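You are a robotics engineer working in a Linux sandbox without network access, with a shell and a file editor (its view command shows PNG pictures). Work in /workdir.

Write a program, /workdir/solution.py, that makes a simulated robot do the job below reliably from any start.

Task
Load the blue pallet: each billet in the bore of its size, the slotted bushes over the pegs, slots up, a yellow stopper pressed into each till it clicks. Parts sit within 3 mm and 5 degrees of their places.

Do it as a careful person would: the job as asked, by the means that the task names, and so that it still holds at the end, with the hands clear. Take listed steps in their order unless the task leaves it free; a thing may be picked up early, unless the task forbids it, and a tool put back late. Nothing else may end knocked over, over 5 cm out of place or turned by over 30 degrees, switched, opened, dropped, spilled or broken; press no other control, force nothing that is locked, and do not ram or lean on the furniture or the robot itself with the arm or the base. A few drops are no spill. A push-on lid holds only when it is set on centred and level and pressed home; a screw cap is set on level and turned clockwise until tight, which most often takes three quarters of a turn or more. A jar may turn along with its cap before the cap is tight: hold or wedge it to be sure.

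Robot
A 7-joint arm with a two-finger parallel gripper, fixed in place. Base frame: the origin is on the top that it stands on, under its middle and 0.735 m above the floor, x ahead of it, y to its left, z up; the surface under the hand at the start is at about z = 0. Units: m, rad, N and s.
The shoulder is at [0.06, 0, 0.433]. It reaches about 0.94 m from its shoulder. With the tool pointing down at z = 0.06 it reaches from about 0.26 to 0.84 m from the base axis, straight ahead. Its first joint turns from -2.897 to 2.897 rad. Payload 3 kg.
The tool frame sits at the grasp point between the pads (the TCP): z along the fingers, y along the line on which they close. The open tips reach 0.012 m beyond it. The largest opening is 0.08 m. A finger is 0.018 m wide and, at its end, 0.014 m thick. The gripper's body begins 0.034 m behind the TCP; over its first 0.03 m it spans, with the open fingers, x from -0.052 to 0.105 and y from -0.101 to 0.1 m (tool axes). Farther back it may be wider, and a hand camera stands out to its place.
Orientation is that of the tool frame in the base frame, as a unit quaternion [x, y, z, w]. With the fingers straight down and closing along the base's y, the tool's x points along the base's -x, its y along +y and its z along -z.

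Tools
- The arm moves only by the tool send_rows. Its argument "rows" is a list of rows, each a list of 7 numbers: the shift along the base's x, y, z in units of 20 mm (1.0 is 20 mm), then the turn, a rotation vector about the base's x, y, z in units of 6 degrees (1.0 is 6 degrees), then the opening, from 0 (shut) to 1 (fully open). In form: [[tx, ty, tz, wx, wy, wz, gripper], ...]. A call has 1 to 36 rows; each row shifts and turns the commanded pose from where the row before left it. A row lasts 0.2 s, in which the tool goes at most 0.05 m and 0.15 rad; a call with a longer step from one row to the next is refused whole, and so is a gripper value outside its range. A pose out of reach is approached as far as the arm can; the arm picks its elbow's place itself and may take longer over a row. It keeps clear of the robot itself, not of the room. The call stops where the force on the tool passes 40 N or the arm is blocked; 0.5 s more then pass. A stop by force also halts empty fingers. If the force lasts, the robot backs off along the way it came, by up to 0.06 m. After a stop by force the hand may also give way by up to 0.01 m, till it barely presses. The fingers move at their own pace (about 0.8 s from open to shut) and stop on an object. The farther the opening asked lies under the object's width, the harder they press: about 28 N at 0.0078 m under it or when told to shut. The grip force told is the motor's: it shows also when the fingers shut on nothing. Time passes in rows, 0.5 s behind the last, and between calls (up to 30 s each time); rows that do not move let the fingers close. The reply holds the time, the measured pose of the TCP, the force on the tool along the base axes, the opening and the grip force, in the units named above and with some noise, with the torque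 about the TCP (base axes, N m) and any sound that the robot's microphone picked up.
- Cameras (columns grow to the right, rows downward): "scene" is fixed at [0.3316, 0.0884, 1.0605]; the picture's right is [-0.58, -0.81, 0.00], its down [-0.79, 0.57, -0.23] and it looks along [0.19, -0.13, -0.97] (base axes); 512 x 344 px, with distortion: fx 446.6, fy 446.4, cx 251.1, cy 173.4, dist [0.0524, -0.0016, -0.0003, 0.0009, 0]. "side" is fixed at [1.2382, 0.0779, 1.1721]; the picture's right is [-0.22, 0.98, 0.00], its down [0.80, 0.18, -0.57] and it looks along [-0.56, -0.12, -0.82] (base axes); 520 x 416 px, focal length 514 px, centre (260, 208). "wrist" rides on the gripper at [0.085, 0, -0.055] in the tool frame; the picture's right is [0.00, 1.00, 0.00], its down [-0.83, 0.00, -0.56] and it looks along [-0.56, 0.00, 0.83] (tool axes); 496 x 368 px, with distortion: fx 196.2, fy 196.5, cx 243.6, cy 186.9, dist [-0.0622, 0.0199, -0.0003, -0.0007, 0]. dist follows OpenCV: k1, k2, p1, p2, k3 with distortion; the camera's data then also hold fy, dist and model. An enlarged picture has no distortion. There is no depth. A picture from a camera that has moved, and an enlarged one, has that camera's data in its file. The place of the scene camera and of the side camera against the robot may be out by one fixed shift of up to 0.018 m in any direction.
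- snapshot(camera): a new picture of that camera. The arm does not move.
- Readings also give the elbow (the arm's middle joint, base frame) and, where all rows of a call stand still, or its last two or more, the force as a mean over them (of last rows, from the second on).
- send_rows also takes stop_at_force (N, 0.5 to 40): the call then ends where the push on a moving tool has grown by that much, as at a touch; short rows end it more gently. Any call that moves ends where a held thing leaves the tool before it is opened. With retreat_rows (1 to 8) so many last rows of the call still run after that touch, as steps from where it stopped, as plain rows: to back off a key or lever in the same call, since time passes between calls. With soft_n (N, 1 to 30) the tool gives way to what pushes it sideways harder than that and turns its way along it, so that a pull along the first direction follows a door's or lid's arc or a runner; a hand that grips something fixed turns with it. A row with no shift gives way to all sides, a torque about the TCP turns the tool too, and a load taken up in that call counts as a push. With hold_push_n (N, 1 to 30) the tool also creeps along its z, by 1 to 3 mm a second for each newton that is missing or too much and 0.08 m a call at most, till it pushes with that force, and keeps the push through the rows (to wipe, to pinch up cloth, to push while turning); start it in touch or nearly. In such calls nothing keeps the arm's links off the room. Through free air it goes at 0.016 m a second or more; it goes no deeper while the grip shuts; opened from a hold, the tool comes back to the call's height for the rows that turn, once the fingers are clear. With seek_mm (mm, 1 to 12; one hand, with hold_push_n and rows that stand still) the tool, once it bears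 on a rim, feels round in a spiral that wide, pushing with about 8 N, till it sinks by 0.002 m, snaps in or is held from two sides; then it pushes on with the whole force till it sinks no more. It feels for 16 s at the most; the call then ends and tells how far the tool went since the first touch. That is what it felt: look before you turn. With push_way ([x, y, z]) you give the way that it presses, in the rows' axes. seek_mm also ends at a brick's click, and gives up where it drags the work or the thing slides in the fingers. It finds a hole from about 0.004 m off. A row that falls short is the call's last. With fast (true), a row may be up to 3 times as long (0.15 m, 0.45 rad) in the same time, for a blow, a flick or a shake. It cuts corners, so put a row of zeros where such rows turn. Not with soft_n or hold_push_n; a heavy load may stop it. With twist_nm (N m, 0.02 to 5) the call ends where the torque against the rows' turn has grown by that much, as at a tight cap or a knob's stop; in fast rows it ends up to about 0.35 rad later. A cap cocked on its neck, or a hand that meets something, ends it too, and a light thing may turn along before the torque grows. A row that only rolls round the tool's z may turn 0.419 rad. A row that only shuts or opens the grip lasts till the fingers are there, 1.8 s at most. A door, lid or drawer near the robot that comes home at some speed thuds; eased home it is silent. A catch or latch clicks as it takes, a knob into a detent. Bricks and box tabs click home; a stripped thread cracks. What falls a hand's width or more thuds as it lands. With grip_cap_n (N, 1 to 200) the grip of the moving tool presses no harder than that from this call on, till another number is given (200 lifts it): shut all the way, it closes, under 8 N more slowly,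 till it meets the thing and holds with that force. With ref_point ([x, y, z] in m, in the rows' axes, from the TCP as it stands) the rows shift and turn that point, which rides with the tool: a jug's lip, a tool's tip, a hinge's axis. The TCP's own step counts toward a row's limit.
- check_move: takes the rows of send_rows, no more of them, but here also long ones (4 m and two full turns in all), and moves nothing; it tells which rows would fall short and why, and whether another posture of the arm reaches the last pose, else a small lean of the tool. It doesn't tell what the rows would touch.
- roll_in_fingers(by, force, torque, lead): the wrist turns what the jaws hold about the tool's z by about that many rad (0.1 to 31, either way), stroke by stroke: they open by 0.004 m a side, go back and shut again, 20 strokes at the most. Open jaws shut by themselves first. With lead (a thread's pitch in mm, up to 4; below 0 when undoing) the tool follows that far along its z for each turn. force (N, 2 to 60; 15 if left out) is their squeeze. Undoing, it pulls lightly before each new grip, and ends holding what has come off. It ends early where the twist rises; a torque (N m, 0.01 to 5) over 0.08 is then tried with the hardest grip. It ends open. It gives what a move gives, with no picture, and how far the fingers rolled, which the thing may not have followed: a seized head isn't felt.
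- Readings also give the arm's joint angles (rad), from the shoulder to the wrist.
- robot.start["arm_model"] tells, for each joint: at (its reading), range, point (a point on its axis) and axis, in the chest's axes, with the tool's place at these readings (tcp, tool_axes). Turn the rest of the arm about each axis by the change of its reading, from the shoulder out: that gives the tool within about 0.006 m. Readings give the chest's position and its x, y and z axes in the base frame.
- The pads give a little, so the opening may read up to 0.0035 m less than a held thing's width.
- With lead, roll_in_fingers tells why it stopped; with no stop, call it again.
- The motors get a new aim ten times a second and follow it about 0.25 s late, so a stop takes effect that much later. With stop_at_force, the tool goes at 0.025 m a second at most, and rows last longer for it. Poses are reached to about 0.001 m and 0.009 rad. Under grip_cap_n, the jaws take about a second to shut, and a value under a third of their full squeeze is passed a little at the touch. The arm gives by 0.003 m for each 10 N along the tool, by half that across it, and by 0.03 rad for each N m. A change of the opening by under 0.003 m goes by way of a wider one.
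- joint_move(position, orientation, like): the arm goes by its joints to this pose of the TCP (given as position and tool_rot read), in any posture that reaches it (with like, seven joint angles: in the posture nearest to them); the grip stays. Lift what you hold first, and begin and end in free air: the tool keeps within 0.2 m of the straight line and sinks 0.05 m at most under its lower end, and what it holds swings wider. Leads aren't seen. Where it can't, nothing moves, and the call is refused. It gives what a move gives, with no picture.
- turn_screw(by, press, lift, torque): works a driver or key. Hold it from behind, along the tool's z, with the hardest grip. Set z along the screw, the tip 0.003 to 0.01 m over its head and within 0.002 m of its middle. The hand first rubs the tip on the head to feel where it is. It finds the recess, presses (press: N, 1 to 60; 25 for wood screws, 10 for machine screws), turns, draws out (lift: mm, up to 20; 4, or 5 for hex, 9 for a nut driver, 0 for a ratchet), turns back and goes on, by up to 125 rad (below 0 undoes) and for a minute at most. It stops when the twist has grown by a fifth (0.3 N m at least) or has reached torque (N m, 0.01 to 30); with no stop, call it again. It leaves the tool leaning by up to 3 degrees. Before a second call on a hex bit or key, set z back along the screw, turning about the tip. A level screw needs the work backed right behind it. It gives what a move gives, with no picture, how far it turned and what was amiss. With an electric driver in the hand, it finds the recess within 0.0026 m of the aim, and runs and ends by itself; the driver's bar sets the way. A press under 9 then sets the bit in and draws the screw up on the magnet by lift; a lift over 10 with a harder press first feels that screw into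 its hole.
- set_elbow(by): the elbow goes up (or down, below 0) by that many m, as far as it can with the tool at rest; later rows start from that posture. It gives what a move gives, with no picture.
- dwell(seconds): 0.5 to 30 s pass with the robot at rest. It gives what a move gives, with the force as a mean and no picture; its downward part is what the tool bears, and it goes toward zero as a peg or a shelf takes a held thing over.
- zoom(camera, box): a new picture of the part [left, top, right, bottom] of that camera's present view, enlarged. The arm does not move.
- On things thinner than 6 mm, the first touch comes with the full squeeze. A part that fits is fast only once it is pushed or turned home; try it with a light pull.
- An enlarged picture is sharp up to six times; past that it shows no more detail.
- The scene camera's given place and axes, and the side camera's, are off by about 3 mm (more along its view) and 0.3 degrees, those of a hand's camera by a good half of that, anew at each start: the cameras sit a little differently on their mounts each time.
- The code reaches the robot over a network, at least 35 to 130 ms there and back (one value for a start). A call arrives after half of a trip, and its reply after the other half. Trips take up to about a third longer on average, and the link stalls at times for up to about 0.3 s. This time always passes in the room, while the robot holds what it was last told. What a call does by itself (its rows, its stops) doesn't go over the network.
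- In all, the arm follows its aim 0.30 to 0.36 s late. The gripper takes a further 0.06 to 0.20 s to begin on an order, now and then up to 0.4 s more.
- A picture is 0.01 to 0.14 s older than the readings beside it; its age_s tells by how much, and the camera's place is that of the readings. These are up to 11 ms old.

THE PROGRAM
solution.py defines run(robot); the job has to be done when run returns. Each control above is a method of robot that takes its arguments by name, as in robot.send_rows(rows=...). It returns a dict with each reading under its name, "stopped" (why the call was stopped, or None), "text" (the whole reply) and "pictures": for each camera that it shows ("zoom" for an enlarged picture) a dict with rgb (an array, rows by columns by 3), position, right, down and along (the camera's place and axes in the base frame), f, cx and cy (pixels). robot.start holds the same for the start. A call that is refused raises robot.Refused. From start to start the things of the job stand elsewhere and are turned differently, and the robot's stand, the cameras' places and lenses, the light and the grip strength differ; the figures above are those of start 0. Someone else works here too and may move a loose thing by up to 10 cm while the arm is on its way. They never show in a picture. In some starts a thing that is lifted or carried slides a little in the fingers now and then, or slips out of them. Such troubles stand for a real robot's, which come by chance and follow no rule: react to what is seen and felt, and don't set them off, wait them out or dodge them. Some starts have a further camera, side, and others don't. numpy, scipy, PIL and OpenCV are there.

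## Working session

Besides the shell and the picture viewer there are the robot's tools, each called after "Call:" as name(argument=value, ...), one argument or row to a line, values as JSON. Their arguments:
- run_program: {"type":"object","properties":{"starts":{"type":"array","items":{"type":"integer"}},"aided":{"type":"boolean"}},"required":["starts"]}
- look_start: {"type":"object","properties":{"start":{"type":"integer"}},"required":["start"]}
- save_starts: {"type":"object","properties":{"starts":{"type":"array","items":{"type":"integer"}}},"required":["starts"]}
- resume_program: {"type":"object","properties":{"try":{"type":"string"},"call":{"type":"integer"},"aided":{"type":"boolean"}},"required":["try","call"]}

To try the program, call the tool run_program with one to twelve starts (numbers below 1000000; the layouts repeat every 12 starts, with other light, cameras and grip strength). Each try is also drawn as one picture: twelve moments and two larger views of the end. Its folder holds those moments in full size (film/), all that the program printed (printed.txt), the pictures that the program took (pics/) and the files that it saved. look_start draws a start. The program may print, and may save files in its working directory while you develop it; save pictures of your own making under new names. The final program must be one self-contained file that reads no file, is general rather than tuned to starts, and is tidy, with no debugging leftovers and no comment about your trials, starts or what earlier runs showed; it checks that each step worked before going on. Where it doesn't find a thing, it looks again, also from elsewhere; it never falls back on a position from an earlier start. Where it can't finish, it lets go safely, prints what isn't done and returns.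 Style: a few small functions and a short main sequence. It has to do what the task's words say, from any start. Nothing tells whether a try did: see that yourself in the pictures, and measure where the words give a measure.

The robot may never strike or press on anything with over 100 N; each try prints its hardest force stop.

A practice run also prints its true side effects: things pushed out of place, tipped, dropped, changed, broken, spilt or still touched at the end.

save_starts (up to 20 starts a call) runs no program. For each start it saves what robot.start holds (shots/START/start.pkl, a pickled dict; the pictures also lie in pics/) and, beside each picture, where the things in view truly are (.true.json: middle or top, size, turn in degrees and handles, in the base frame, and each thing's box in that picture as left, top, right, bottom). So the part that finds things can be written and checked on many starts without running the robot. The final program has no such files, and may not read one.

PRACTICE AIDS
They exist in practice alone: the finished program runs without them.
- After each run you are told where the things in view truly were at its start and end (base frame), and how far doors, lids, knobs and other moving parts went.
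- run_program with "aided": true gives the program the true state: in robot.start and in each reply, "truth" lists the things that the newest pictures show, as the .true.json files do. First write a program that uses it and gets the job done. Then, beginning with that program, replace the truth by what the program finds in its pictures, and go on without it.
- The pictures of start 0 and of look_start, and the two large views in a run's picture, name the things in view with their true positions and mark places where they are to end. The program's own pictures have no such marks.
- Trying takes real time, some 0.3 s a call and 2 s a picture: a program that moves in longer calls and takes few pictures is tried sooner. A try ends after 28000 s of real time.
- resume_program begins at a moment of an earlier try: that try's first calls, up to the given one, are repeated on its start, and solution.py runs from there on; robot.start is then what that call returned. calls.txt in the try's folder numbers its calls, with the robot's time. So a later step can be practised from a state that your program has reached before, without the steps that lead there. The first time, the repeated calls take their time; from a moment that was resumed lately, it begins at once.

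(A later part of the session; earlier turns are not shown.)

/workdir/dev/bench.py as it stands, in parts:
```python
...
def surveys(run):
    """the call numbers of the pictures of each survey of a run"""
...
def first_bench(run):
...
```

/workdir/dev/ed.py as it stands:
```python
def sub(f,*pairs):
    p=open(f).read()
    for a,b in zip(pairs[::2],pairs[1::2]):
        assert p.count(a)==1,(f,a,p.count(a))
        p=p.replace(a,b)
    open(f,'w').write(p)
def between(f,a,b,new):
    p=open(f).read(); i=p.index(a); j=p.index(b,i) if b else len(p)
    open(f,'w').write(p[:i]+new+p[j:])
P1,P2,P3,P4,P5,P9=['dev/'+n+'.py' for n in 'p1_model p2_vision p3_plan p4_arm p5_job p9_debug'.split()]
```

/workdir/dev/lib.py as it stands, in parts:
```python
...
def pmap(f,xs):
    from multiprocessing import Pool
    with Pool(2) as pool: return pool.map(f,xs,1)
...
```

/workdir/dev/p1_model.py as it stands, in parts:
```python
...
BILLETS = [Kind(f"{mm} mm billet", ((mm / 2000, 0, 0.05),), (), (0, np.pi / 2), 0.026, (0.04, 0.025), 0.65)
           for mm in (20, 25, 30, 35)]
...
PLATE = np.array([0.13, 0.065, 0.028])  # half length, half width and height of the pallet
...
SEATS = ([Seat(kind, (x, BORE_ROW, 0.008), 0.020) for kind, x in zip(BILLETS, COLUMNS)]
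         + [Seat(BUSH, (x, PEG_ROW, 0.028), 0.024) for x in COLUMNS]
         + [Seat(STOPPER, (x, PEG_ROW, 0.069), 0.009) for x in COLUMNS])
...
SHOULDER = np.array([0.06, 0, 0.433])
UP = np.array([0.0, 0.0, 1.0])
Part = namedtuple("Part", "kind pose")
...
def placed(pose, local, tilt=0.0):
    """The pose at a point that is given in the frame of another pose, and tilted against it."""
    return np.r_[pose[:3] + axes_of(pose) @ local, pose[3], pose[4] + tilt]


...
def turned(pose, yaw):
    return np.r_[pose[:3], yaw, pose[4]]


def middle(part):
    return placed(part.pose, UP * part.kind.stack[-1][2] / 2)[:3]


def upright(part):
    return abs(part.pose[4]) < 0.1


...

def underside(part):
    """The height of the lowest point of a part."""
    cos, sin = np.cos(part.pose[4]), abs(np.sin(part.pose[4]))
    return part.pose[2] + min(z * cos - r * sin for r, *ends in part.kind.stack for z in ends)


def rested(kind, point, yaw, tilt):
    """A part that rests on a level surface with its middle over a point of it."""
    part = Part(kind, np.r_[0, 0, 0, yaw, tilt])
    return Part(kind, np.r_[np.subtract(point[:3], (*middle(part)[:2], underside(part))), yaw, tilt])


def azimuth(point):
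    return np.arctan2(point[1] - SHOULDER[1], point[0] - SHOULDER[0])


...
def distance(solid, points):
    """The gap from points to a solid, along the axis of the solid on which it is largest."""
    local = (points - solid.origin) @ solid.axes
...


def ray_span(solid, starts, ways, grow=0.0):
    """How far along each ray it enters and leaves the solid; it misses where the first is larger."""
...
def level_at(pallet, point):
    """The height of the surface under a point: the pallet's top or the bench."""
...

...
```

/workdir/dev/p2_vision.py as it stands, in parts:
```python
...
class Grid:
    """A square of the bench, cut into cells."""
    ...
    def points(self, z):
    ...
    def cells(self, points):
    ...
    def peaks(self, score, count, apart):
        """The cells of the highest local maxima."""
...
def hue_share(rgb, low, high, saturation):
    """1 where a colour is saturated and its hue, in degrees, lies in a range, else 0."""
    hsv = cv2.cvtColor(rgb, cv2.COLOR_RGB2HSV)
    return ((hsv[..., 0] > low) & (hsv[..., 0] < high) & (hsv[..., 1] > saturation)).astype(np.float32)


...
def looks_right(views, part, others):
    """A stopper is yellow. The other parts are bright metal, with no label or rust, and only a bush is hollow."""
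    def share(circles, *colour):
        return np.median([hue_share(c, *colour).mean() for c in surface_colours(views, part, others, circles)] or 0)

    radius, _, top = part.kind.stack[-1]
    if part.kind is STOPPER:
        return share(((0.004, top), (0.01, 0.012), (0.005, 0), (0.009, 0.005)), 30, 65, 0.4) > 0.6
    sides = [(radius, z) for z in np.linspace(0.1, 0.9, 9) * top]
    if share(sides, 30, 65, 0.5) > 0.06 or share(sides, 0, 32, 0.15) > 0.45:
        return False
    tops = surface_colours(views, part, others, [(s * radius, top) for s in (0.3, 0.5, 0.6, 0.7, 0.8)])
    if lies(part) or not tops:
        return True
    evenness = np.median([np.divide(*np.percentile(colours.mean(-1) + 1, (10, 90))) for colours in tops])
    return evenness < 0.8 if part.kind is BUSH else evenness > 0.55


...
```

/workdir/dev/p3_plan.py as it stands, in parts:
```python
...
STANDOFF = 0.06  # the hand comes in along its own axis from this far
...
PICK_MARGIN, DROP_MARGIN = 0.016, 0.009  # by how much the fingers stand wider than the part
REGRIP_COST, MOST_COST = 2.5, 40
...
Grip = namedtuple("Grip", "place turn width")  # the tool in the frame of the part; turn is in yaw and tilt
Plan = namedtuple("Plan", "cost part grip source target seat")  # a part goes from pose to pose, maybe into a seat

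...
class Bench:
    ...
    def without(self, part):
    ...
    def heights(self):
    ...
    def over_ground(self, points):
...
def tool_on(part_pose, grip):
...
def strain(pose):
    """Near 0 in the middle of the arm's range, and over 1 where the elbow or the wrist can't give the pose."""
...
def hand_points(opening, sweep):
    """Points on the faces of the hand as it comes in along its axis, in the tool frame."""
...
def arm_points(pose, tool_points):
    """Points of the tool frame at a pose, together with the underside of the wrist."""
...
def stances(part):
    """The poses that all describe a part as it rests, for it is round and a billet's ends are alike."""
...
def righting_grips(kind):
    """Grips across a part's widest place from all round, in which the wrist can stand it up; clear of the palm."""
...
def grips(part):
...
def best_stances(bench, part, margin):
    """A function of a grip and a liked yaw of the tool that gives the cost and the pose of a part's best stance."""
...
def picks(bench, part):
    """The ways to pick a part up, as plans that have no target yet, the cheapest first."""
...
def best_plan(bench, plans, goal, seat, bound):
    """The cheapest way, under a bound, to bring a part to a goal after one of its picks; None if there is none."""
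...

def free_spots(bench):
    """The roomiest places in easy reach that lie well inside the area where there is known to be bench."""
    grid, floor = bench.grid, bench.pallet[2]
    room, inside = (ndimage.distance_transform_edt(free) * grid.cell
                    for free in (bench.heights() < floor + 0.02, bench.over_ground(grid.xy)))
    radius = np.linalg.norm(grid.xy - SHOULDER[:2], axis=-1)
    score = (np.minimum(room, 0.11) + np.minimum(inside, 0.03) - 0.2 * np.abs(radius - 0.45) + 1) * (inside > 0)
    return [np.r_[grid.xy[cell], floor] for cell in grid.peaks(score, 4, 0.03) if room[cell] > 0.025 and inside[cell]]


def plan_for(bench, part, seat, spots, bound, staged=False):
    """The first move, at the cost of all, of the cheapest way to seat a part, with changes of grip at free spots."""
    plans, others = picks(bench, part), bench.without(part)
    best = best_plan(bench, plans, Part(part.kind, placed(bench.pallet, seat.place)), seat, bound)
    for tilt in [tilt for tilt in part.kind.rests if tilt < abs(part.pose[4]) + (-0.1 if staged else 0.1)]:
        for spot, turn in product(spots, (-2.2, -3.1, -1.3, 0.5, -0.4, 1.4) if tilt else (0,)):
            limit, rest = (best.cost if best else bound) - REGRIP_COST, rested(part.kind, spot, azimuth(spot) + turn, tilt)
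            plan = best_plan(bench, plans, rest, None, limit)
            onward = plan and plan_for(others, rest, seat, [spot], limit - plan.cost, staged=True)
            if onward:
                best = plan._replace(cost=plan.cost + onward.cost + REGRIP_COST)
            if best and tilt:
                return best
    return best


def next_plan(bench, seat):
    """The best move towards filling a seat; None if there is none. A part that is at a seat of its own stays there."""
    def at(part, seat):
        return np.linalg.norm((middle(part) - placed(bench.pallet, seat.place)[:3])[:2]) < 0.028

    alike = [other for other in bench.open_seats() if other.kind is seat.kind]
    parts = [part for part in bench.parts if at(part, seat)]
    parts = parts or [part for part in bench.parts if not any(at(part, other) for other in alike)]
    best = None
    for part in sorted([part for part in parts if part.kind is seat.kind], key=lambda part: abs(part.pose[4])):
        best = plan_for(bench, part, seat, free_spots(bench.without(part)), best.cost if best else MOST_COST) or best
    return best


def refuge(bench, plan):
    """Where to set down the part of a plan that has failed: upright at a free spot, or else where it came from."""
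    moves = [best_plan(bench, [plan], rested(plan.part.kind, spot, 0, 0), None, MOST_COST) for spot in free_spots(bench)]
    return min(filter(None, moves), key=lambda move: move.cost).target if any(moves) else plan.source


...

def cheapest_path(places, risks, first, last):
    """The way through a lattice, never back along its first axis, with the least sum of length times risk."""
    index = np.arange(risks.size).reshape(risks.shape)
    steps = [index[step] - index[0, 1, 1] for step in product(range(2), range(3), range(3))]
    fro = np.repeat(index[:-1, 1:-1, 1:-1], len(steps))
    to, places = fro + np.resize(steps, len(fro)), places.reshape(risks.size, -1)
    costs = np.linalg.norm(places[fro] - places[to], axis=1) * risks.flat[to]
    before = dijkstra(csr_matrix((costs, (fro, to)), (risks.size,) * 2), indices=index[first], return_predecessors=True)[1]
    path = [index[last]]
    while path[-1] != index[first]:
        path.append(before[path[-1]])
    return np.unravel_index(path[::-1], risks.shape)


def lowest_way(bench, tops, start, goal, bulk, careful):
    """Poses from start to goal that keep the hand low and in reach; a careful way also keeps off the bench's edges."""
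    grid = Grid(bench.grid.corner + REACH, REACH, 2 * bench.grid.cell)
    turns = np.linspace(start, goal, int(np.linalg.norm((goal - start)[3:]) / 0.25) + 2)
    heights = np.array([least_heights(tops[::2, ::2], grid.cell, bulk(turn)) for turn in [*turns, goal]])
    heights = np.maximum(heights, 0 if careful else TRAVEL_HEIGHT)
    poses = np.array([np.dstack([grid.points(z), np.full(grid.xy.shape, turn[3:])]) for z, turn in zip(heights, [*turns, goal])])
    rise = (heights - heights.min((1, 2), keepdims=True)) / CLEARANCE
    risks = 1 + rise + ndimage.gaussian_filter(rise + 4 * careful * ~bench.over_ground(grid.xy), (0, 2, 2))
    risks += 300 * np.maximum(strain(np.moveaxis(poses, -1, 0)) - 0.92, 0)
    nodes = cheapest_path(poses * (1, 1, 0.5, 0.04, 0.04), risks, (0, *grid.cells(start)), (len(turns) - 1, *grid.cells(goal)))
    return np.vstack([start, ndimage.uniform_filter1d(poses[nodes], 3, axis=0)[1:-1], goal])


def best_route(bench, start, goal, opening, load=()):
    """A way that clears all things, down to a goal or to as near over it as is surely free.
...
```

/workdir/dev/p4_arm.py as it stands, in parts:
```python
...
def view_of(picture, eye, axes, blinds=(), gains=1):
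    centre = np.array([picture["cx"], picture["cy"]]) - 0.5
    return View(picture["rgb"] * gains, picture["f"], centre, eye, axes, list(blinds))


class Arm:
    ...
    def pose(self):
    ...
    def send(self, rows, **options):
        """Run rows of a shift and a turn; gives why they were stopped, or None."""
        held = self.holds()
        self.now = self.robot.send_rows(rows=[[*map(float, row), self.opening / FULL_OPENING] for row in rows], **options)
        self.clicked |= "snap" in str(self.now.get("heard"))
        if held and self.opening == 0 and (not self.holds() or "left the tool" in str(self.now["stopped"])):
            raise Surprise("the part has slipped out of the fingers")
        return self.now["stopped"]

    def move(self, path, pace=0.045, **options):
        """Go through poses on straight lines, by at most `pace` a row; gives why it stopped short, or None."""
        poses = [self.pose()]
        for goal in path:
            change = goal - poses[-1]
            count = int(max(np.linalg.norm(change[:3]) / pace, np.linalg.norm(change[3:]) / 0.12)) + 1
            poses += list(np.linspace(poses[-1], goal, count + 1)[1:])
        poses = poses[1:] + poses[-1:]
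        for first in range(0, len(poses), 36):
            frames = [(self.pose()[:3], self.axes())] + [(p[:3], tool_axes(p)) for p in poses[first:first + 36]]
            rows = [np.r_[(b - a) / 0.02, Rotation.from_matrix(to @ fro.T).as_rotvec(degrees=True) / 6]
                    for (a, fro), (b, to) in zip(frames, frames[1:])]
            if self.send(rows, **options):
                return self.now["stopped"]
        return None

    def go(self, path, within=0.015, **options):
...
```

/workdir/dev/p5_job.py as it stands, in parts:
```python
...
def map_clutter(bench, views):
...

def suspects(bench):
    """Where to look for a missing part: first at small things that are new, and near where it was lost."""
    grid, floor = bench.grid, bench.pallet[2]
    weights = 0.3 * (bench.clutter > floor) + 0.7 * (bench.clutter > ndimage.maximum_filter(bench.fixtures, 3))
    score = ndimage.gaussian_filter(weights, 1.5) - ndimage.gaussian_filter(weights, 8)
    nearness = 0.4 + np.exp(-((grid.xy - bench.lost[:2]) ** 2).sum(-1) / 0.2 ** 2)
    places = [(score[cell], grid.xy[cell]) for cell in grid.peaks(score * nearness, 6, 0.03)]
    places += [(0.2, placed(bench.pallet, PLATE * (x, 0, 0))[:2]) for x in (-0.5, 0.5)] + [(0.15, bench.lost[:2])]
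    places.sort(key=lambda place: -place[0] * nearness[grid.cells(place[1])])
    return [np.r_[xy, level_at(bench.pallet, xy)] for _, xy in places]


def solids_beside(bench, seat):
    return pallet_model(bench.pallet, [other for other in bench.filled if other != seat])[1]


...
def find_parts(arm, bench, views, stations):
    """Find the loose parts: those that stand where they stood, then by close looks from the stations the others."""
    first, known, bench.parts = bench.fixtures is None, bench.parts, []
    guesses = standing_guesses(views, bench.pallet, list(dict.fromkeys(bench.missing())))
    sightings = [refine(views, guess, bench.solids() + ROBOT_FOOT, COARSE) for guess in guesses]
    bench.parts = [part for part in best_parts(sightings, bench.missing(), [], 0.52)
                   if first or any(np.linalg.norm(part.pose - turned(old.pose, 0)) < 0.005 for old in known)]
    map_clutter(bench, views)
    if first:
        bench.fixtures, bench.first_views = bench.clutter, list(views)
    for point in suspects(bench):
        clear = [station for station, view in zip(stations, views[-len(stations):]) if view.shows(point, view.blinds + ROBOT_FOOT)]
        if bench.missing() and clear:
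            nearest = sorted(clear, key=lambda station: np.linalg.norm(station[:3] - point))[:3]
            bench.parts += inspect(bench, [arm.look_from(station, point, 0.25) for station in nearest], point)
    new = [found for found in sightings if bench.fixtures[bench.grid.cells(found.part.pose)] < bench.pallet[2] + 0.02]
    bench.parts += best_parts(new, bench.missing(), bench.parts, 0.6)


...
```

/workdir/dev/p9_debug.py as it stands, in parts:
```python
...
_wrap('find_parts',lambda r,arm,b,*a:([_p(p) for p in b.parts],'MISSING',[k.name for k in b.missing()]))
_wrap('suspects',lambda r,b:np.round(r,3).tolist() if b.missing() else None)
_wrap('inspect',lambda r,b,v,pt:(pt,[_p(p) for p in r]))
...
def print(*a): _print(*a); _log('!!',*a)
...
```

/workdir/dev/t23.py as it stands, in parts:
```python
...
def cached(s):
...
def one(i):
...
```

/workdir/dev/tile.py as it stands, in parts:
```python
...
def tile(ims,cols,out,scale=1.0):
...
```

```bash
cd /workdir; cat dev/t23.py; cat > /tmp/e4.py <<'E'
exec(open('dev/ed.py').read())
between(P3,'def cheapest_path(','def lowest_way(','''def cheapest_path(places, risks, first, last):
    """The way through a lattice, never back along its first axis, with the least sum of length times risk."""
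    index = np.arange(risks.size, dtype=np.int32).reshape(risks.shape)
    fro, places = index[:-1, 1:-1, 1:-1].ravel(), places.reshape(risks.size, -1)
    tos = [fro + index[step] - index[0, 1, 1] for step in product(range(2), range(3), range(3))]
    costs = np.concatenate([np.linalg.norm(places[fro] - places[to], axis=1) * risks.flat[to] for to in tos])
    graph = csr_matrix((costs, (np.tile(fro, len(tos)), np.concatenate(tos))), (risks.size,) * 2)
    before = dijkstra(graph, indices=index[first], return_predecessors=True)[1]
    path = [index[last]]
    while before[path[-1]] >= 0:
        path.append(before[path[-1]])
    return np.unravel_index(path[::-1], risks.shape)


''')
sub(P3,"plan_for(others, rest, seat, [spot], limit","plan_for(others, rest, seat, spots if tilt else [], limit",
"""    nodes = cheapest_path(poses * (1, 1, 0.5, 0.04, 0.04), risks, (0, *grid.cells(start)), (len(turns) - 1, *grid.cells(goal)))
""","""    first, last = np.clip([grid.cells(start), grid.cells(goal)], 1, len(grid.xy) - 2)
    nodes = cheapest_path(poses * (1, 1, 0.5, 0.04, 0.04), risks, (0, *first), (len(turns) - 1, *last))
""")
sub(P4,'''        """Go through poses on straight lines, by at most `pace` a row; gives why it stopped short, or None."""''',
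'''        """Go through poses on straight lines, by at most `pace` a row, as far as the arm gets."""''',
'''            if self.send(rows, **options):
                return self.now["stopped"]
        return None
''','''            self.send(rows, **options)
            if self.now["stopped"] or np.linalg.norm(self.pose()[:3] - frames[-1][0]) > 0.015:
                return
''','''        """Run rows of a shift and a turn; gives why they were stopped, or None."""''','''        """Run rows of a shift and a turn, and make sure that what was held is still there."""''',
'''        return self.now["stopped"]

    def move''','''
    def move''')
sub(P2,'''    return ((hsv[..., 0] > low) & (hsv[..., 0] < high) & (hsv[..., 1] > saturation)).astype(np.float32)''',
'''    return (((hsv[..., 0] - low) % 360 < high - low) & (hsv[..., 1] > saturation)).astype(np.float32)''',
'share(sides, 0, 32, 0.15)','share(sides, -25, 32, 0.15)',"with no label or rust,","with no label, paint or rust,")
between(P5,'def suspects(','def solids_beside(','''def suspects(bench, known):
    """Where to look for a missing part: where one was known, then at small things that are new or near the mishap."""
    grid, floor = bench.grid, bench.pallet[2]
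    weights = 0.3 * (bench.clutter > floor) + 0.7 * (bench.clutter > ndimage.maximum_filter(bench.fixtures, 3))
    score = ndimage.gaussian_filter(weights, 1.5) - ndimage.gaussian_filter(weights, 8)
    nearness = 0.4 + np.exp(-((grid.xy - bench.lost[:2]) ** 2).sum(-1) / 0.2 ** 2)
    places = [(score[cell], grid.xy[cell]) for cell in grid.peaks(score * nearness, 6, 0.03)]
    places += [(0.2, placed(bench.pallet, PLATE * (x, 0, 0))[:2]) for x in (-0.5, 0.5)] + [(0.15, bench.lost[:2])]
    places.sort(key=lambda place: -place[0] * nearness[grid.cells(place[1])])
    unseen = [middle(old)[:2] for old in known if not any(same_place(old, part) for part in bench.parts)]
    return [np.r_[xy, level_at(bench.pallet, xy)] for xy in unseen + [xy for _, xy in places]]


''')
sub(P5,'''                   if first or any(np.linalg.norm(part.pose - turned(old.pose, 0)) < 0.005 for old in known)]''',
'''                   if first or any(upright(old) and same_place(old, part) for old in known)]''','in suspects(bench):','in suspects(bench, known):')
sub(P1,'''def underside(part):''','''def same_place(part, other):
    return np.linalg.norm(middle(part) - middle(other)) < 0.005


def underside(part):''')
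sub(P9,"lambda r,b:np.round(r,3)","lambda r,b,k:np.round(r,3)")
E
python3 /tmp/e4.py; cat > dev/t35.py <<'E'
exec(open('dev/lib.py').read()); exec(open('dev/bench.py').read())
import resource
run='022_start114'
b,get=first_bench(run); S=surveys(run)
b.parts=[p for p in b.parts if p.kind not in BILLETS[:3]]+[Part(BILLETS[2],np.array([0.702, -0.349, 0.015, 1.044, 1.571]))]; b.filled=SEATS[:2]
map_clutter(b,[get(k) for k in S[1]])
print('rss',resource.getrusage(0).ru_maxrss//1024)
t=time.time(); r=best_route(b,np.array([0.5,0,0.16,-2,0]),np.array([0.3,-0.2,0.16,3.5,0.5]),0.04); print(len(r),time.time()-t,'rss',resource.getrusage(0).ru_maxrss//1024)
for i in range(4):
    t=time.time(); p=next_plan(b,SEATS[2]); print(p and (p.cost,p.source,p.grip,p.target),time.time()-t)
    if not p or p.seat: break
    b.parts=b.without(p.part).parts+[Part(p.part.kind,p.target)]
E
OMP_NUM_THREADS=1 timeout 500 python3 -W ignore dev/t35.py | cut -c1-400
```

```text
exec(open('dev/t13.py').read().split("if __name__")[0])
import copy
def cached(s):
    f=f'/tmp/bench{s}.pkl'
    try: d=pickle.load(open(f,'rb'))
    except Exception:
        b=real_bench(s); d=dict(pallet=b.pallet,ground=b.ground,parts=[(p.kind.name,p.pose) for p in b.parts],clutter=b.clutter); pickle.dump(d,open(f,'wb'))
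    return Bench(d['pallet'],Grid(d['pallet'],.55,.004),d['ground'],parts=[Part(KK[n],p) for n,p in d['parts']],clutter=d['clutter'])
def sim(b,seat):
    out=[]
    for k in range(6):
        t=time.time(); p=next_plan(b,seat)
        if not p: out.append('NONE(%.0fs)'%(time.time()-t)); break
        out.append('%.1f%s(%.0fs)'%(p.cost,'' if p.seat else 'S',time.time()-t))
        b.parts=b.without(p.part).parts
        if p.seat: break
        b.parts.append(Part(seat.kind,p.target))
    return ' '.join(out)
def one(i):
    rng=np.random.default_rng(i); s=i%12; b=cached(s); k=[0,1,2,3,4,5,6,7,8,9,10,11,0,3,5,9,10][i%17]
    for seat in SEATS[:k]:
        b.filled.append(seat); b.parts=b.without(next(p for p in b.parts if p.kind is seat.kind)).parts
    seat=SEATS[k]; mine=[p for p in b.parts if p.kind is seat.kind]; b.parts=[p for p in b.parts if p.kind is not seat.kind]
    for _ in range(200):
        xy=mine[0].pose[:2]+(b.pallet[:2]-mine[0].pose[:2])*rng.random()+rng.normal(0,.05,2)
        p=rested(seat.kind,(*xy,level_at(b.pallet,xy)),rng.random()*6.28,rng.choice(seat.kind.rests[1:] if seat.kind is STOPPER else [np.pi/2]))
        pts=part_edges(p,UP)[0]
        if min(distance(so,pts).min() for so in b.solids()+ROBOT_FOOT)>-1e-4 and b.clutter[b.grid.cells(pts)].max()<.02: break
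    b.parts.append(p); gap=min(distance(so,pts).min() for so in b.without(p).solids())
    return '%d %s r%.2f z%.3f yaw%d tilt%.1f gap%d: '%(i,seat.kind.name[:2],np.linalg.norm(xy-SHOULDER[:2]),p.pose[2],np.degrees(wrapped(p.pose)[3]-azimuth(xy)),p.pose[4],gap*1000)+sim(b,seat)
if __name__=='__main__':
    from multiprocessing import Pool
    for s in range(12): cached(s)
    with Pool(2) as pool: [print(r,flush=True) for r in pool.imap(one,range(int(sys.argv[1]),int(sys.argv[2])))]
rss 470
11 2.9747676849365234 rss 581
(np.float64(20.232963081195138), array([ 0.7271, -0.3058,  0.015 ,  4.1856,  1.5706]), Grip(place=array([-0.0072,  0.    ,  0.0435]), turn=(0, np.float64(-1.117010721276371)), width=0.03), array([ 0.6126, -0.1299,  0.015 ,  0.7463,  1.5708])) 5.339087009429932
(np.float64(7.981597454704705), array([ 0.6493, -0.096 ,  0.015 ,  0.7463, -1.5708]), Grip(place=array([0.0072, 0.    , 0.0435]), turn=(0, np.float64(1.117010721276371)), width=0.03), array([ 0.4949, -0.1529,  0.    ,  0.1855,  0.    ])) 5.454249858856201
(np.float64(1.1840623556378937), array([ 0.4949, -0.1529,  0.    , -1.3853,  0.    ]), Grip(place=array([0.   , 0.   , 0.038]), turn=(0, np.float64(0.0)), width=0.03), array([0.4719, 0.055 , 0.008 , 0.3946, 0.    ])) 0.9744656085968018
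```

```bash
cd /workdir; python3 - <<'E'
exec(open('dev/ed.py').read())
sub(P3,"spots if tilt else [], limit","spots, limit")
sub(P4,'picture["rgb"] * gains,','picture["rgb"] * np.float32(gains),')
E
OMP_NUM_THREADS=1 timeout 575 python3 -W ignore dev/t23.py 0 48 | cut -c1-130
```

```text
0 20 r0.54 z0.038 yaw5 tilt1.6 gap0: 6.7S(3s) 0.7(1s)
1 25 r0.47 z0.040 yaw-108 tilt1.6 gap0: 6.5S(6s) 0.5(1s)
2 30 r0.66 z0.013 yaw42 tilt1.6 gap15: 8.4S(5s) 4.6S(4s) 0.6(1s)
3 35 r0.54 z0.017 yaw176 tilt1.6 gap3: 8.4S(5s) 0.6(1s)
4 sl r0.46 z0.040 yaw174 tilt1.6 gap0: 16.3S(4s) 11.3S(4s) 0.1(1s)
5 sl r0.22 z0.015 yaw14 tilt1.6 gap47: 11.6S(6s) 7.3S(4s) 0.0(1s)
6 sl r0.36 z0.014 yaw149 tilt1.6 gap21: 21.7S(2s) 14.4S(2s) 0.1(1s)
7 sl r0.41 z0.014 yaw5 tilt1.6 gap13: 12.5S(2s) 4.3S(2s) 0.1(1s)
8 st r0.41 z0.054 yaw-15 tilt3.1 gap0: 35.2S(7s) 19.4S(3s) 12.6S(4s) 0.7(0s)
9 st r0.49 z0.017 yaw-65 tilt2.0 gap21: 12.0S(9s) 6.7S(4s) 0.7(1s)
10 st r0.30 z0.053 yaw-86 tilt3.1 gap0: 21.8S(8s) 12.0S(4s) 5.8S(4s) 0.7(1s)
11 st r0.73 z0.013 yaw14 tilt1.6 gap99: 22.8S(4s) 16.7S(4s) 0.7(1s)
12 20 r0.67 z0.010 yaw64 tilt1.6 gap24: 7.0S(2s) 0.7(1s)
13 35 r0.66 z0.017 yaw193 tilt1.6 gap2: 17.1S(8s) 13.7S(8s) 0.5(1s)
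14 sl r0.32 z0.013 yaw5 tilt1.6 gap42: 6.6S(4s) 0.0(1s)
15 st r0.50 z0.012 yaw-16 tilt1.6 gap40: 26.4S(7s) 20.6S(6s) 8.6S(4s) 0.7(0s)
16 st r0.34 z0.014 yaw82 tilt2.0 gap13: 18.7S(6s) 8.0S(6s) 0.7(1s)
17 20 r0.61 z0.010 yaw-88 tilt1.6 gap23: 11.2S(2s) 0.6(1s)
18 25 r0.39 z0.040 yaw-4 tilt1.6 gap0: 15.7S(4s) 0.8(1s)
19 30 r0.39 z0.014 yaw171 tilt1.6 gap32: NONE(35s)
20 35 r0.74 z0.018 yaw150 tilt1.6 gap121: 5.5S(5s) 0.5(1s)
21 sl r0.52 z0.015 yaw49 tilt1.6 gap36: 13.0S(4s) 8.0S(4s) 0.3(1s)
22 sl r0.30 z0.015 yaw-84 tilt1.6 gap16: 10.4S(3s) 0.1(1s)
23 sl r0.55 z0.043 yaw44 tilt1.6 gap0: NONE(1s)
24 sl r0.38 z0.015 yaw200 tilt1.6 gap12: 20.0S(3s) 13.4S(4s) 0.1(1s)
25 st r0.62 z0.008 yaw201 tilt1.1 gap113: 17.6S(2s) 12.6S(3s) 0.8(0s)
26 st r0.32 z0.023 yaw-98 tilt3.1 gap16: 29.5S(14s) 24.3S(12s) 15.4S(5s) 6.6S(4s) 0.7(0s)
27 st r0.44 z0.035 yaw-93 tilt1.1 gap0: NONE(1s)
28 st r0.52 z0.034 yaw14 tilt1.1 gap0: 26.5S(3s) 17.6S(4s) 0.7(1s)
29 20 r0.64 z0.010 yaw98 tilt1.6 gap41: 10.0S(3s) 0.6(1s)
30 35 r0.60 z0.017 yaw218 tilt1.6 gap59: 6.1S(6s) 0.5(1s)
31 sl r0.40 z0.014 yaw-22 tilt1.6 gap3: 10.9S(3s) 4.2S(3s) 0.1(1s)
32 st r0.50 z0.018 yaw80 tilt2.0 gap65: 18.1S(4s) 7.9S(4s) 0.7(0s)
33 st r0.34 z0.017 yaw81 tilt2.0 gap4: 12.3S(9s) 6.7S(4s) 0.7(1s)
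34 20 r0.58 z0.010 yaw219 tilt1.6 gap76: 10.9S(5s) 5.9S(3s) 0.6(1s)
35 25 r0.59 z0.041 yaw18 tilt1.6 gap0: 11.9S(7s) 7.1S(4s) 0.6(1s)
36 30 r0.51 z0.043 yaw-47 tilt1.6 gap0: 7.9S(5s) 0.5(1s)
37 35 r0.75 z0.017 yaw-58 tilt1.6 gap43: 5.7S(7s) 0.5(1s)
38 sl r0.55 z0.013 yaw-131 tilt1.6 gap56: 13.0S(3s) 9.1S(3s) 0.0(1s)
39 sl r0.46 z0.014 yaw10 tilt1.6 gap5: 22.1S(2s) 16.6S(3s) 0.1(1s)
40 sl r0.44 z0.012 yaw37 tilt1.6 gap11: 21.0S(3s) 13.4S(4s) 0.1(1s)
41 sl r0.43 z0.043 yaw-59 tilt1.6 gap0: NONE(1s)
42 st r0.53 z0.012 yaw223 tilt1.6 gap4: 27.2S(5s) 19.8S(5s) 7.8S(3s) 0.8(0s)
43 st r0.28 z0.016 yaw134 tilt2.0 gap17: 23.6S(4s) 15.9S(4s) 9.6S(4s) 0.7(0s)
44 st r0.29 z0.018 yaw-56 tilt2.0 gap13: NONE(1s)
45 st r0.42 z0.045 yaw19 tilt2.0 gap0: NONE(1s)
46 20 r0.47 z0.038 yaw-131 tilt1.6 gap0: 11.5S(4s) 5.9S(3s) 0.6(1s)
47 35 r0.45 z0.046 yaw-43 tilt1.6 gap0: 5.3S(9s) 0.7(1s)
```

```bash
cd /workdir; cat > dev/t36.py <<'E'
exec(open('dev/t23.py').read().split("if __name__=='__main__':\n    from mult")[0])
PICK_MARGIN=float(sys.argv[1])
for r in pmap(one,[int(a) for a in sys.argv[2:]]): print(r)
E
OMP_NUM_THREADS=1 timeout 575 python3 -W ignore dev/t36.py 0.006 19 23 27 41 44 45 | cut -c1-130
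```

```text
19 30 r0.39 z0.014 yaw171 tilt1.6 gap32: NONE(35s)
23 sl r0.55 z0.043 yaw44 tilt1.6 gap0: NONE(1s)
27 st r0.44 z0.035 yaw-93 tilt1.1 gap0: NONE(1s)
41 sl r0.43 z0.043 yaw-59 tilt1.6 gap0: NONE(1s)
44 st r0.29 z0.018 yaw-56 tilt2.0 gap13: NONE(1s)
45 st r0.42 z0.045 yaw19 tilt2.0 gap0: NONE(1s)
```

```bash
cd /workdir; cat > dev/t37.py <<'E'
src=open('dev/t23.py').read().split("if __name__=='__main__':\n    from mult")[0]
exec(src)
def sim(b,seat):
    global B; B=b; return ''
ims=[]
for i in (19,23,27,41,44,45):
    one(i); b=B; part=b.parts[-1]; o=b.without(part)
    g=Grid(middle(part),0.16,0.001); h=b.clutter[b.grid.cells(g.xy)]
    for so in b.solids():
        e,l=ray_span(so,g.points(1),-UP); h=np.where(e<l,np.maximum(h,1-e),h)
    ims.append(cv2.resize(hm(h*1.8),(440,440)))
    solids=[s for s in o.solids() if np.linalg.norm(s.origin-part.pose[:3])<.3]; R=[]
    for c,gr in grips(part):
        for st in stances(part):
            t=tool_on(st,gr)
            if strain(t)>1: continue
            pts=arm_points(t,hand_points(gr.width+0.006,STANDOFF)); R.append((min([pts[:,2].min()]+[distance(s,pts).min() for s in solids]),np.degrees(gr.turn).round(),np.round(gr.place*1000)))
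    R.sort(key=lambda r:-r[0]); print(i,R[:2],picks(b,part)[0].cost)
cv2.imwrite('dev/a.png',np.vstack([np.hstack(ims[:3]),np.hstack(ims[3:])]))
E
OMP_NUM_THREADS=1 timeout 575 python3 -W ignore dev/t37.py | sed 's/array//g; s/np.float64//g' | cut -c1-230
```

```text
19 [((0.007347299857528066), ([ 90., -70.]), ([-8.,  3., 25.])), ((0.007347299857528066), ([270., -70.]), ([-8., -3., 25.]))] 1.7056249431205173
23 [((-0.006504046907238799), ([  0., -60.]), ([-7.,  0., 44.])), ((-0.006542354179023563), ([   0., -120.]), ([-7.,  0., 21.]))] inf
27 [((-0.002527042696463651), ([ 90., -65.]), ([ 0.,  0., 12.])), ((-0.002527042696463651), ([105., -65.]), ([ 0.,  0., 12.]))] inf
41 [((-0.007283158509987706), ([  0., 116.]), ([ 3.,  0., 24.])), ((-0.007283158509987718), ([   0., -116.]), ([-3.,  0., 24.]))] inf
44 [((0.00853625847953901), ([ 225., -113.]), ([-7.,  0.,  9.])), ((0.006947398238830407), ([  45., -113.]), ([-7., -0.,  9.]))] inf
45 [((0.0013735132972274976), ([  75., -113.]), ([-6., -0., 10.])), ((0.0013735132972274976), ([  75., -113.]), ([-7., -0.,  9.]))] inf
```

View /workdir/dev/a.png

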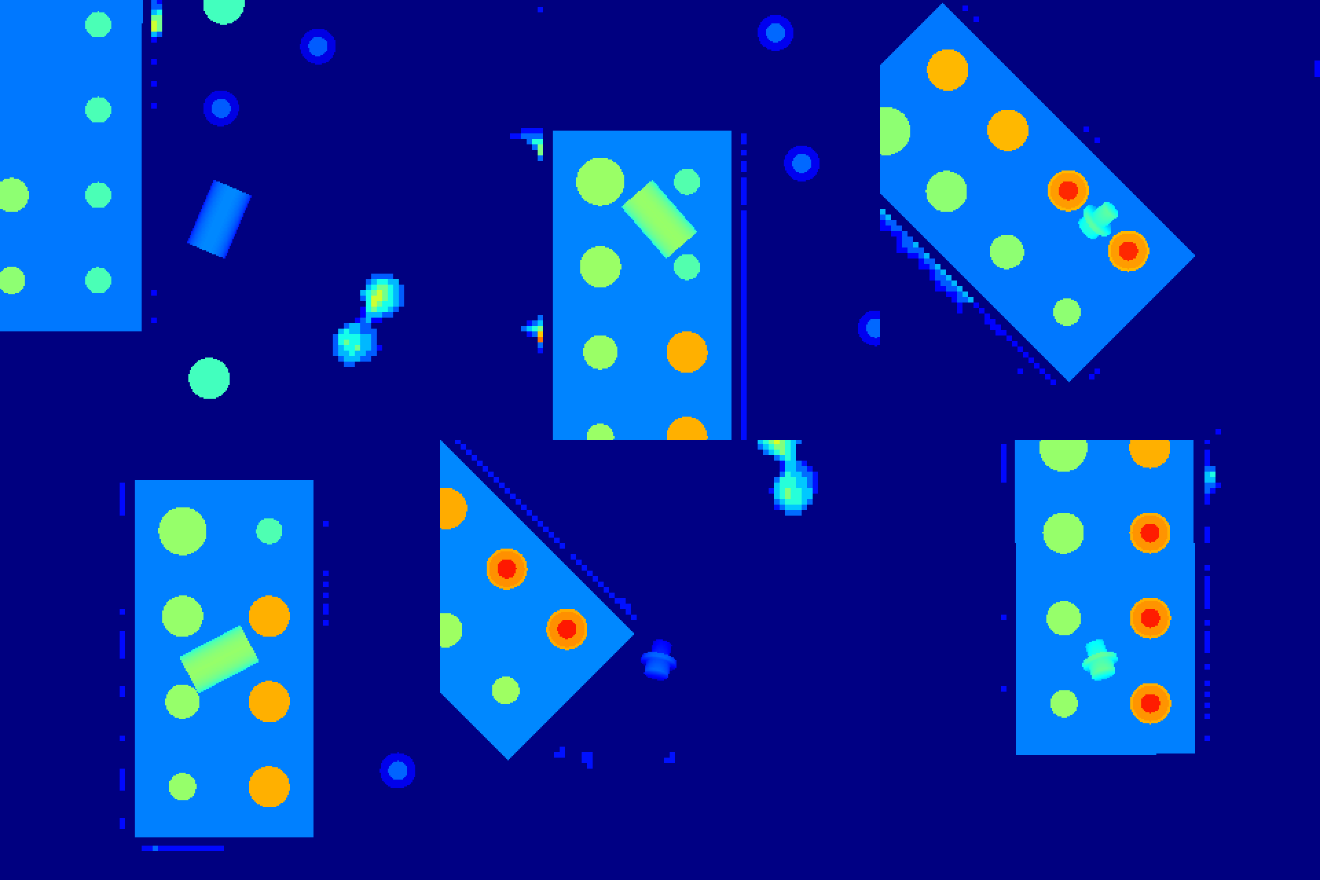

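```bash
cd /workdir; cat > dev/t38.py <<'E'
src=open('dev/t23.py').read().split("if __name__=='__main__':\n    from mult")[0]
exec(src)
def sim(b,seat):
    global B; B=b; return ''
_peaks=Grid.peaks
def job(s):
    b=cached(s); out=[]
    for kind in (BILLETS[0],BILLETS[3]):
        o=replace(b,parts=[p for p in b.parts if p.kind is not kind])
        Grid.peaks=lambda self,score,count,apart:_peaks(self,score,10,apart)
        sp=free_spots(o); row=[]
        for spot in sp:
            up=rested(kind,spot,0,0); bs=best_stances(o,up,DROP_MARGIN)
            row.append(round(float(min(c+bs(g,0)[0] for c,g in righting_grips(kind) if 1.15<g.turn[1]<1.3)),1))
        out.append(row)
    return s,out
for r in pmap(job,range(12)): print(*r)
E
OMP_NUM_THREADS=1 timeout 575 python3 -W ignore dev/t38.py
```

```text
0 [[inf, inf, 1.3, 3.1, inf, inf, inf, 0.6], [inf, inf, 1.3, inf, inf, inf, 0.6, 3.1]]
1 [[inf, inf, inf, inf, inf], [inf, 3.7, inf, inf, inf]]
2 [[inf, 1.1, inf, inf, inf, inf, inf, inf, inf], [inf, 1.1, inf, inf, inf, inf, inf, inf]]
3 [[inf, inf, inf, inf, inf, 5.7, 2.4, 1.7], [inf, inf, inf, inf, inf, inf, 2.8, 2.8]]
4 [[inf, inf, inf, inf, 1.3, inf], [inf, inf, inf, inf, 1.3, inf]]
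5 [[inf, inf, inf, inf, inf, inf, inf], [inf, inf, inf, inf, inf, inf, inf, inf, 1.3]]
6 [[inf, inf, inf, 6.9, 6.1, inf, inf], [1.6, inf, inf, inf, inf]]
7 [[inf, inf, 4.6, inf, 3.2, inf, inf], [inf, inf, inf, 4.6, inf]]
8 [[inf, inf, inf, inf, inf, inf, inf], [inf, inf, inf, inf, inf, inf, inf]]
9 [[inf, inf, inf, inf, 1.5, inf], [inf, 3.2, inf, inf, 1.5, inf, inf]]
10 [[0.5, inf, inf, inf, inf, inf], [inf, inf, inf, inf, inf]]
11 [[inf, inf, inf, inf, 2.7, inf, inf], [inf, inf, inf, inf, 3.0, inf, inf, inf]]
```

```bash
cd /workdir; cat > /tmp/e5.py <<'E'
exec(open('dev/ed.py').read())
between(P3,'def free_spots(','def plan_for(','''def free_spots(bench, part):
    """Places for a part where there is known to be bench: the roomiest in easy reach, and for a fallen part
    also those where a nearly level hand fits best, as it has to when it stands the part up."""
    def level_cost(cell):
        standing = rested(part.kind, (*grid.xy[cell], floor), 0, 0)
        return best_stances(bench, standing, DROP_MARGIN)(LEVEL_GRIP, azimuth(standing.pose))[0] - 10 * score[cell]

    grid, floor = bench.grid, bench.pallet[2]
    room, inside = (ndimage.distance_transform_edt(free) * grid.cell
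                    for free in (bench.heights() < floor + 0.02, bench.over_ground(grid.xy)))
    radius = np.linalg.norm(grid.xy - SHOULDER[:2], axis=-1)
    usable = (room > 0.025) & (inside > 0)
    score = (np.minimum(room, 0.11) + np.minimum(inside, 0.03) - 0.2 * np.abs(radius - 0.45) + 1) * usable
    cells = grid.peaks(score, 4, 0.03)
    if not upright(part):
        cells += sorted(map(tuple, 6 * np.argwhere(usable[::6, ::6])), key=level_cost)[:2]
    return [np.r_[grid.xy[cell], floor] for cell in cells if usable[cell]]


''')
sub(P3,"free_spots(bench.without(part)), best","free_spots(bench.without(part), part), best",
"""    moves = [best_plan(bench, [plan], rested(plan.part.kind, spot, 0, 0), None, MOST_COST) for spot in free_spots(bench)]
""","""    rests = [rested(plan.part.kind, spot, 0, 0) for spot in free_spots(bench, plan.part)]
    moves = [best_plan(bench, [plan], rest, None, MOST_COST) for rest in rests]
""",
"""Plan = namedtuple(""","""LEVEL_GRIP = Grip(np.array([0.0074, 0, 0.043]), (0, 1.19), 0.035)
Plan = namedtuple(""")
E
python3 /tmp/e5.py; cat > dev/t38.py <<'E'
src=open('dev/t23.py').read().split("if __name__=='__main__':\n    from mult")[0]
exec(src)
def job(s):
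    b=cached(s); out=[]
    for kind in (BILLETS[0],BILLETS[3]):
        o=replace(b,parts=[p for p in b.parts if p.kind is not kind])
        t=time.time(); sp=free_spots(o,rested(kind,(0,0,0),0,1.57)); row=[round(time.time()-t,1),'s']
        for spot in sp:
            up=rested(kind,spot,0,0); bs=best_stances(o,up,DROP_MARGIN)
            row.append(round(float(min(c+bs(g,0)[0] for c,g in righting_grips(kind) if 1.15<g.turn[1]<1.3)),1))
        out.append(row)
    return s,out,np.round(sp[-1][:2],2)
for r in pmap(job,range(12)): print(*r)
E
OMP_NUM_THREADS=1 timeout 575 python3 -W ignore dev/t38.py
```

```text
0 [[2.2, 's', inf, inf, 1.3, 3.1, 0.9, 0.5], [2.6, 's', inf, inf, 1.3, inf, 0.9, 0.9]] [ 0.49 -0.21]
1 [[1.9, 's', inf, inf, inf, inf, 0.5, 0.5], [2.1, 's', inf, 3.7, inf, inf, 0.5, 0.6]] [ 0.37 -0.28]
2 [[1.8, 's', inf, 1.1, inf, inf, 1.5, 1.5], [1.9, 's', inf, 1.1, inf, inf, 1.6, 1.6]] [ 0.35 -0.02]
3 [[1.4, 's', inf, inf, inf, inf, 1.4, 1.7], [1.5, 's', inf, inf, inf, inf, 1.4, 1.7]] [0.55 0.49]
4 [[1.7, 's', inf, inf, inf, inf, 1.3, 1.3], [1.8, 's', inf, inf, inf, inf, 1.3, 1.3]] [ 0.35 -0.02]
5 [[1.7, 's', inf, inf, inf, inf, 0.5, 1.3], [1.5, 's', inf, inf, inf, inf, 0.5, 1.3]] [0.68 0.  ]
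6 [[2.3, 's', inf, inf, inf, 6.9, 2.0, 1.9], [2.3, 's', 1.6, inf, inf, inf, 0.8, 0.8]] [ 0.61 -0.14]
7 [[1.2, 's', inf, inf, 4.6, inf, 1.6, 1.5], [1.2, 's', inf, inf, inf, 4.6, 1.6, 1.5]] [0.3  0.05]
8 [[1.7, 's', inf, inf, inf, inf, 0.9, 1.0], [1.8, 's', inf, inf, inf, inf, 0.9, 0.9]] [0.57 0.32]
9 [[1.3, 's', inf, inf, inf, inf, 1.5, 1.1], [1.3, 's', inf, 3.2, inf, inf, 1.5, 1.4]] [0.37 0.05]
10 [[1.4, 's', 0.5, inf, inf, inf, 0.5, 0.5], [1.4, 's', inf, inf, inf, 2.6, 1.5, 1.6]] [0.61 0.  ]
11 [[2.6, 's', inf, inf, inf, inf, 1.0, 1.6], [2.8, 's', inf, inf, inf, inf, 1.2, 1.6]] [ 0.3  -0.12]
```

```bash
cd /workdir; sed -i 's/usable = (room > 0.025) & (inside > 0)/usable = (room > 0.025) \& (inside > 0.01)/' dev/p3_plan.py; OMP_NUM_THREADS=1 timeout 578 python3 -W ignore dev/t23.py 0 48 | cut -d' ' -f1,2,7- | sed 's/([0-9]*s)//g' | paste - - - | cut -c1-200
```

```text
0 20 gap0: 6.5S 0.6	1 25 gap0: 6.3S 0.5	2 30 gap15: 8.4S 4.6S 0.6
3 35 gap3: 7.6S 0.7	4 sl gap0: 14.8S 9.8S 0.0	5 sl gap47: 11.5S 7.2S 0.0
6 sl gap21: 21.7S 14.4S 0.1	7 sl gap13: 12.5S 4.2S 0.1	8 st gap0: 34.0S 18.1S 11.3S 0.8
9 st gap21: 12.0S 6.7S 0.7	10 st gap0: 21.8S 12.0S 5.8S 0.7	11 st gap99: 22.5S 16.4S 1.5
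12 20 gap24: 6.6S 0.6	13 35 gap2: 6.4S 0.9	14 sl gap42: 5.9S 0.0
15 st gap40: 26.4S 20.6S 8.6S 0.7	16 st gap13: 18.7S 8.0S 0.7	17 20 gap23: 7.3S 0.5
18 25 gap0: 9.4S 1.4	19 30 gap32: 10.4S 0.6	20 35 gap121: 5.1S 0.6
21 sl gap36: 12.2S 7.2S 0.1	22 sl gap16: 10.4S 0.1	23 sl gap0: NONE
24 sl gap12: 18.2S 11.7S 0.9	25 st gap113: 16.0S 11.0S 1.0	26 st gap16: 28.6S 23.4S 14.6S 5.7S 0.8
27 st gap0: NONE	28 st gap0: 25.7S 16.8S 1.9	29 20 gap41: 5.7S 0.5
30 35 gap59: 5.5S 0.5	31 sl gap3: 10.8S 4.2S 0.1	32 st gap65: 16.9S 6.7S 0.8
33 st gap4: 12.3S 6.7S 0.7	34 20 gap76: 10.9S 5.9S 0.6	35 25 gap0: 11.2S 6.9S 0.7
36 30 gap0: 6.0S 0.6	37 35 gap43: 4.5S 0.5	38 sl gap56: 10.6S 6.7S 0.1
39 sl gap5: 20.2S 14.6S 2.1	40 sl gap11: 17.5S 9.9S 0.1	41 sl gap0: NONE
42 st gap4: 26.7S 19.2S 7.2S 0.8	43 st gap17: 22.7S 15.1S 8.8S 0.7	44 st gap13: NONE
45 st gap0: NONE	46 20 gap0: 11.5S 5.9S 0.6	47 35 gap0: 5.3S 0.9
```

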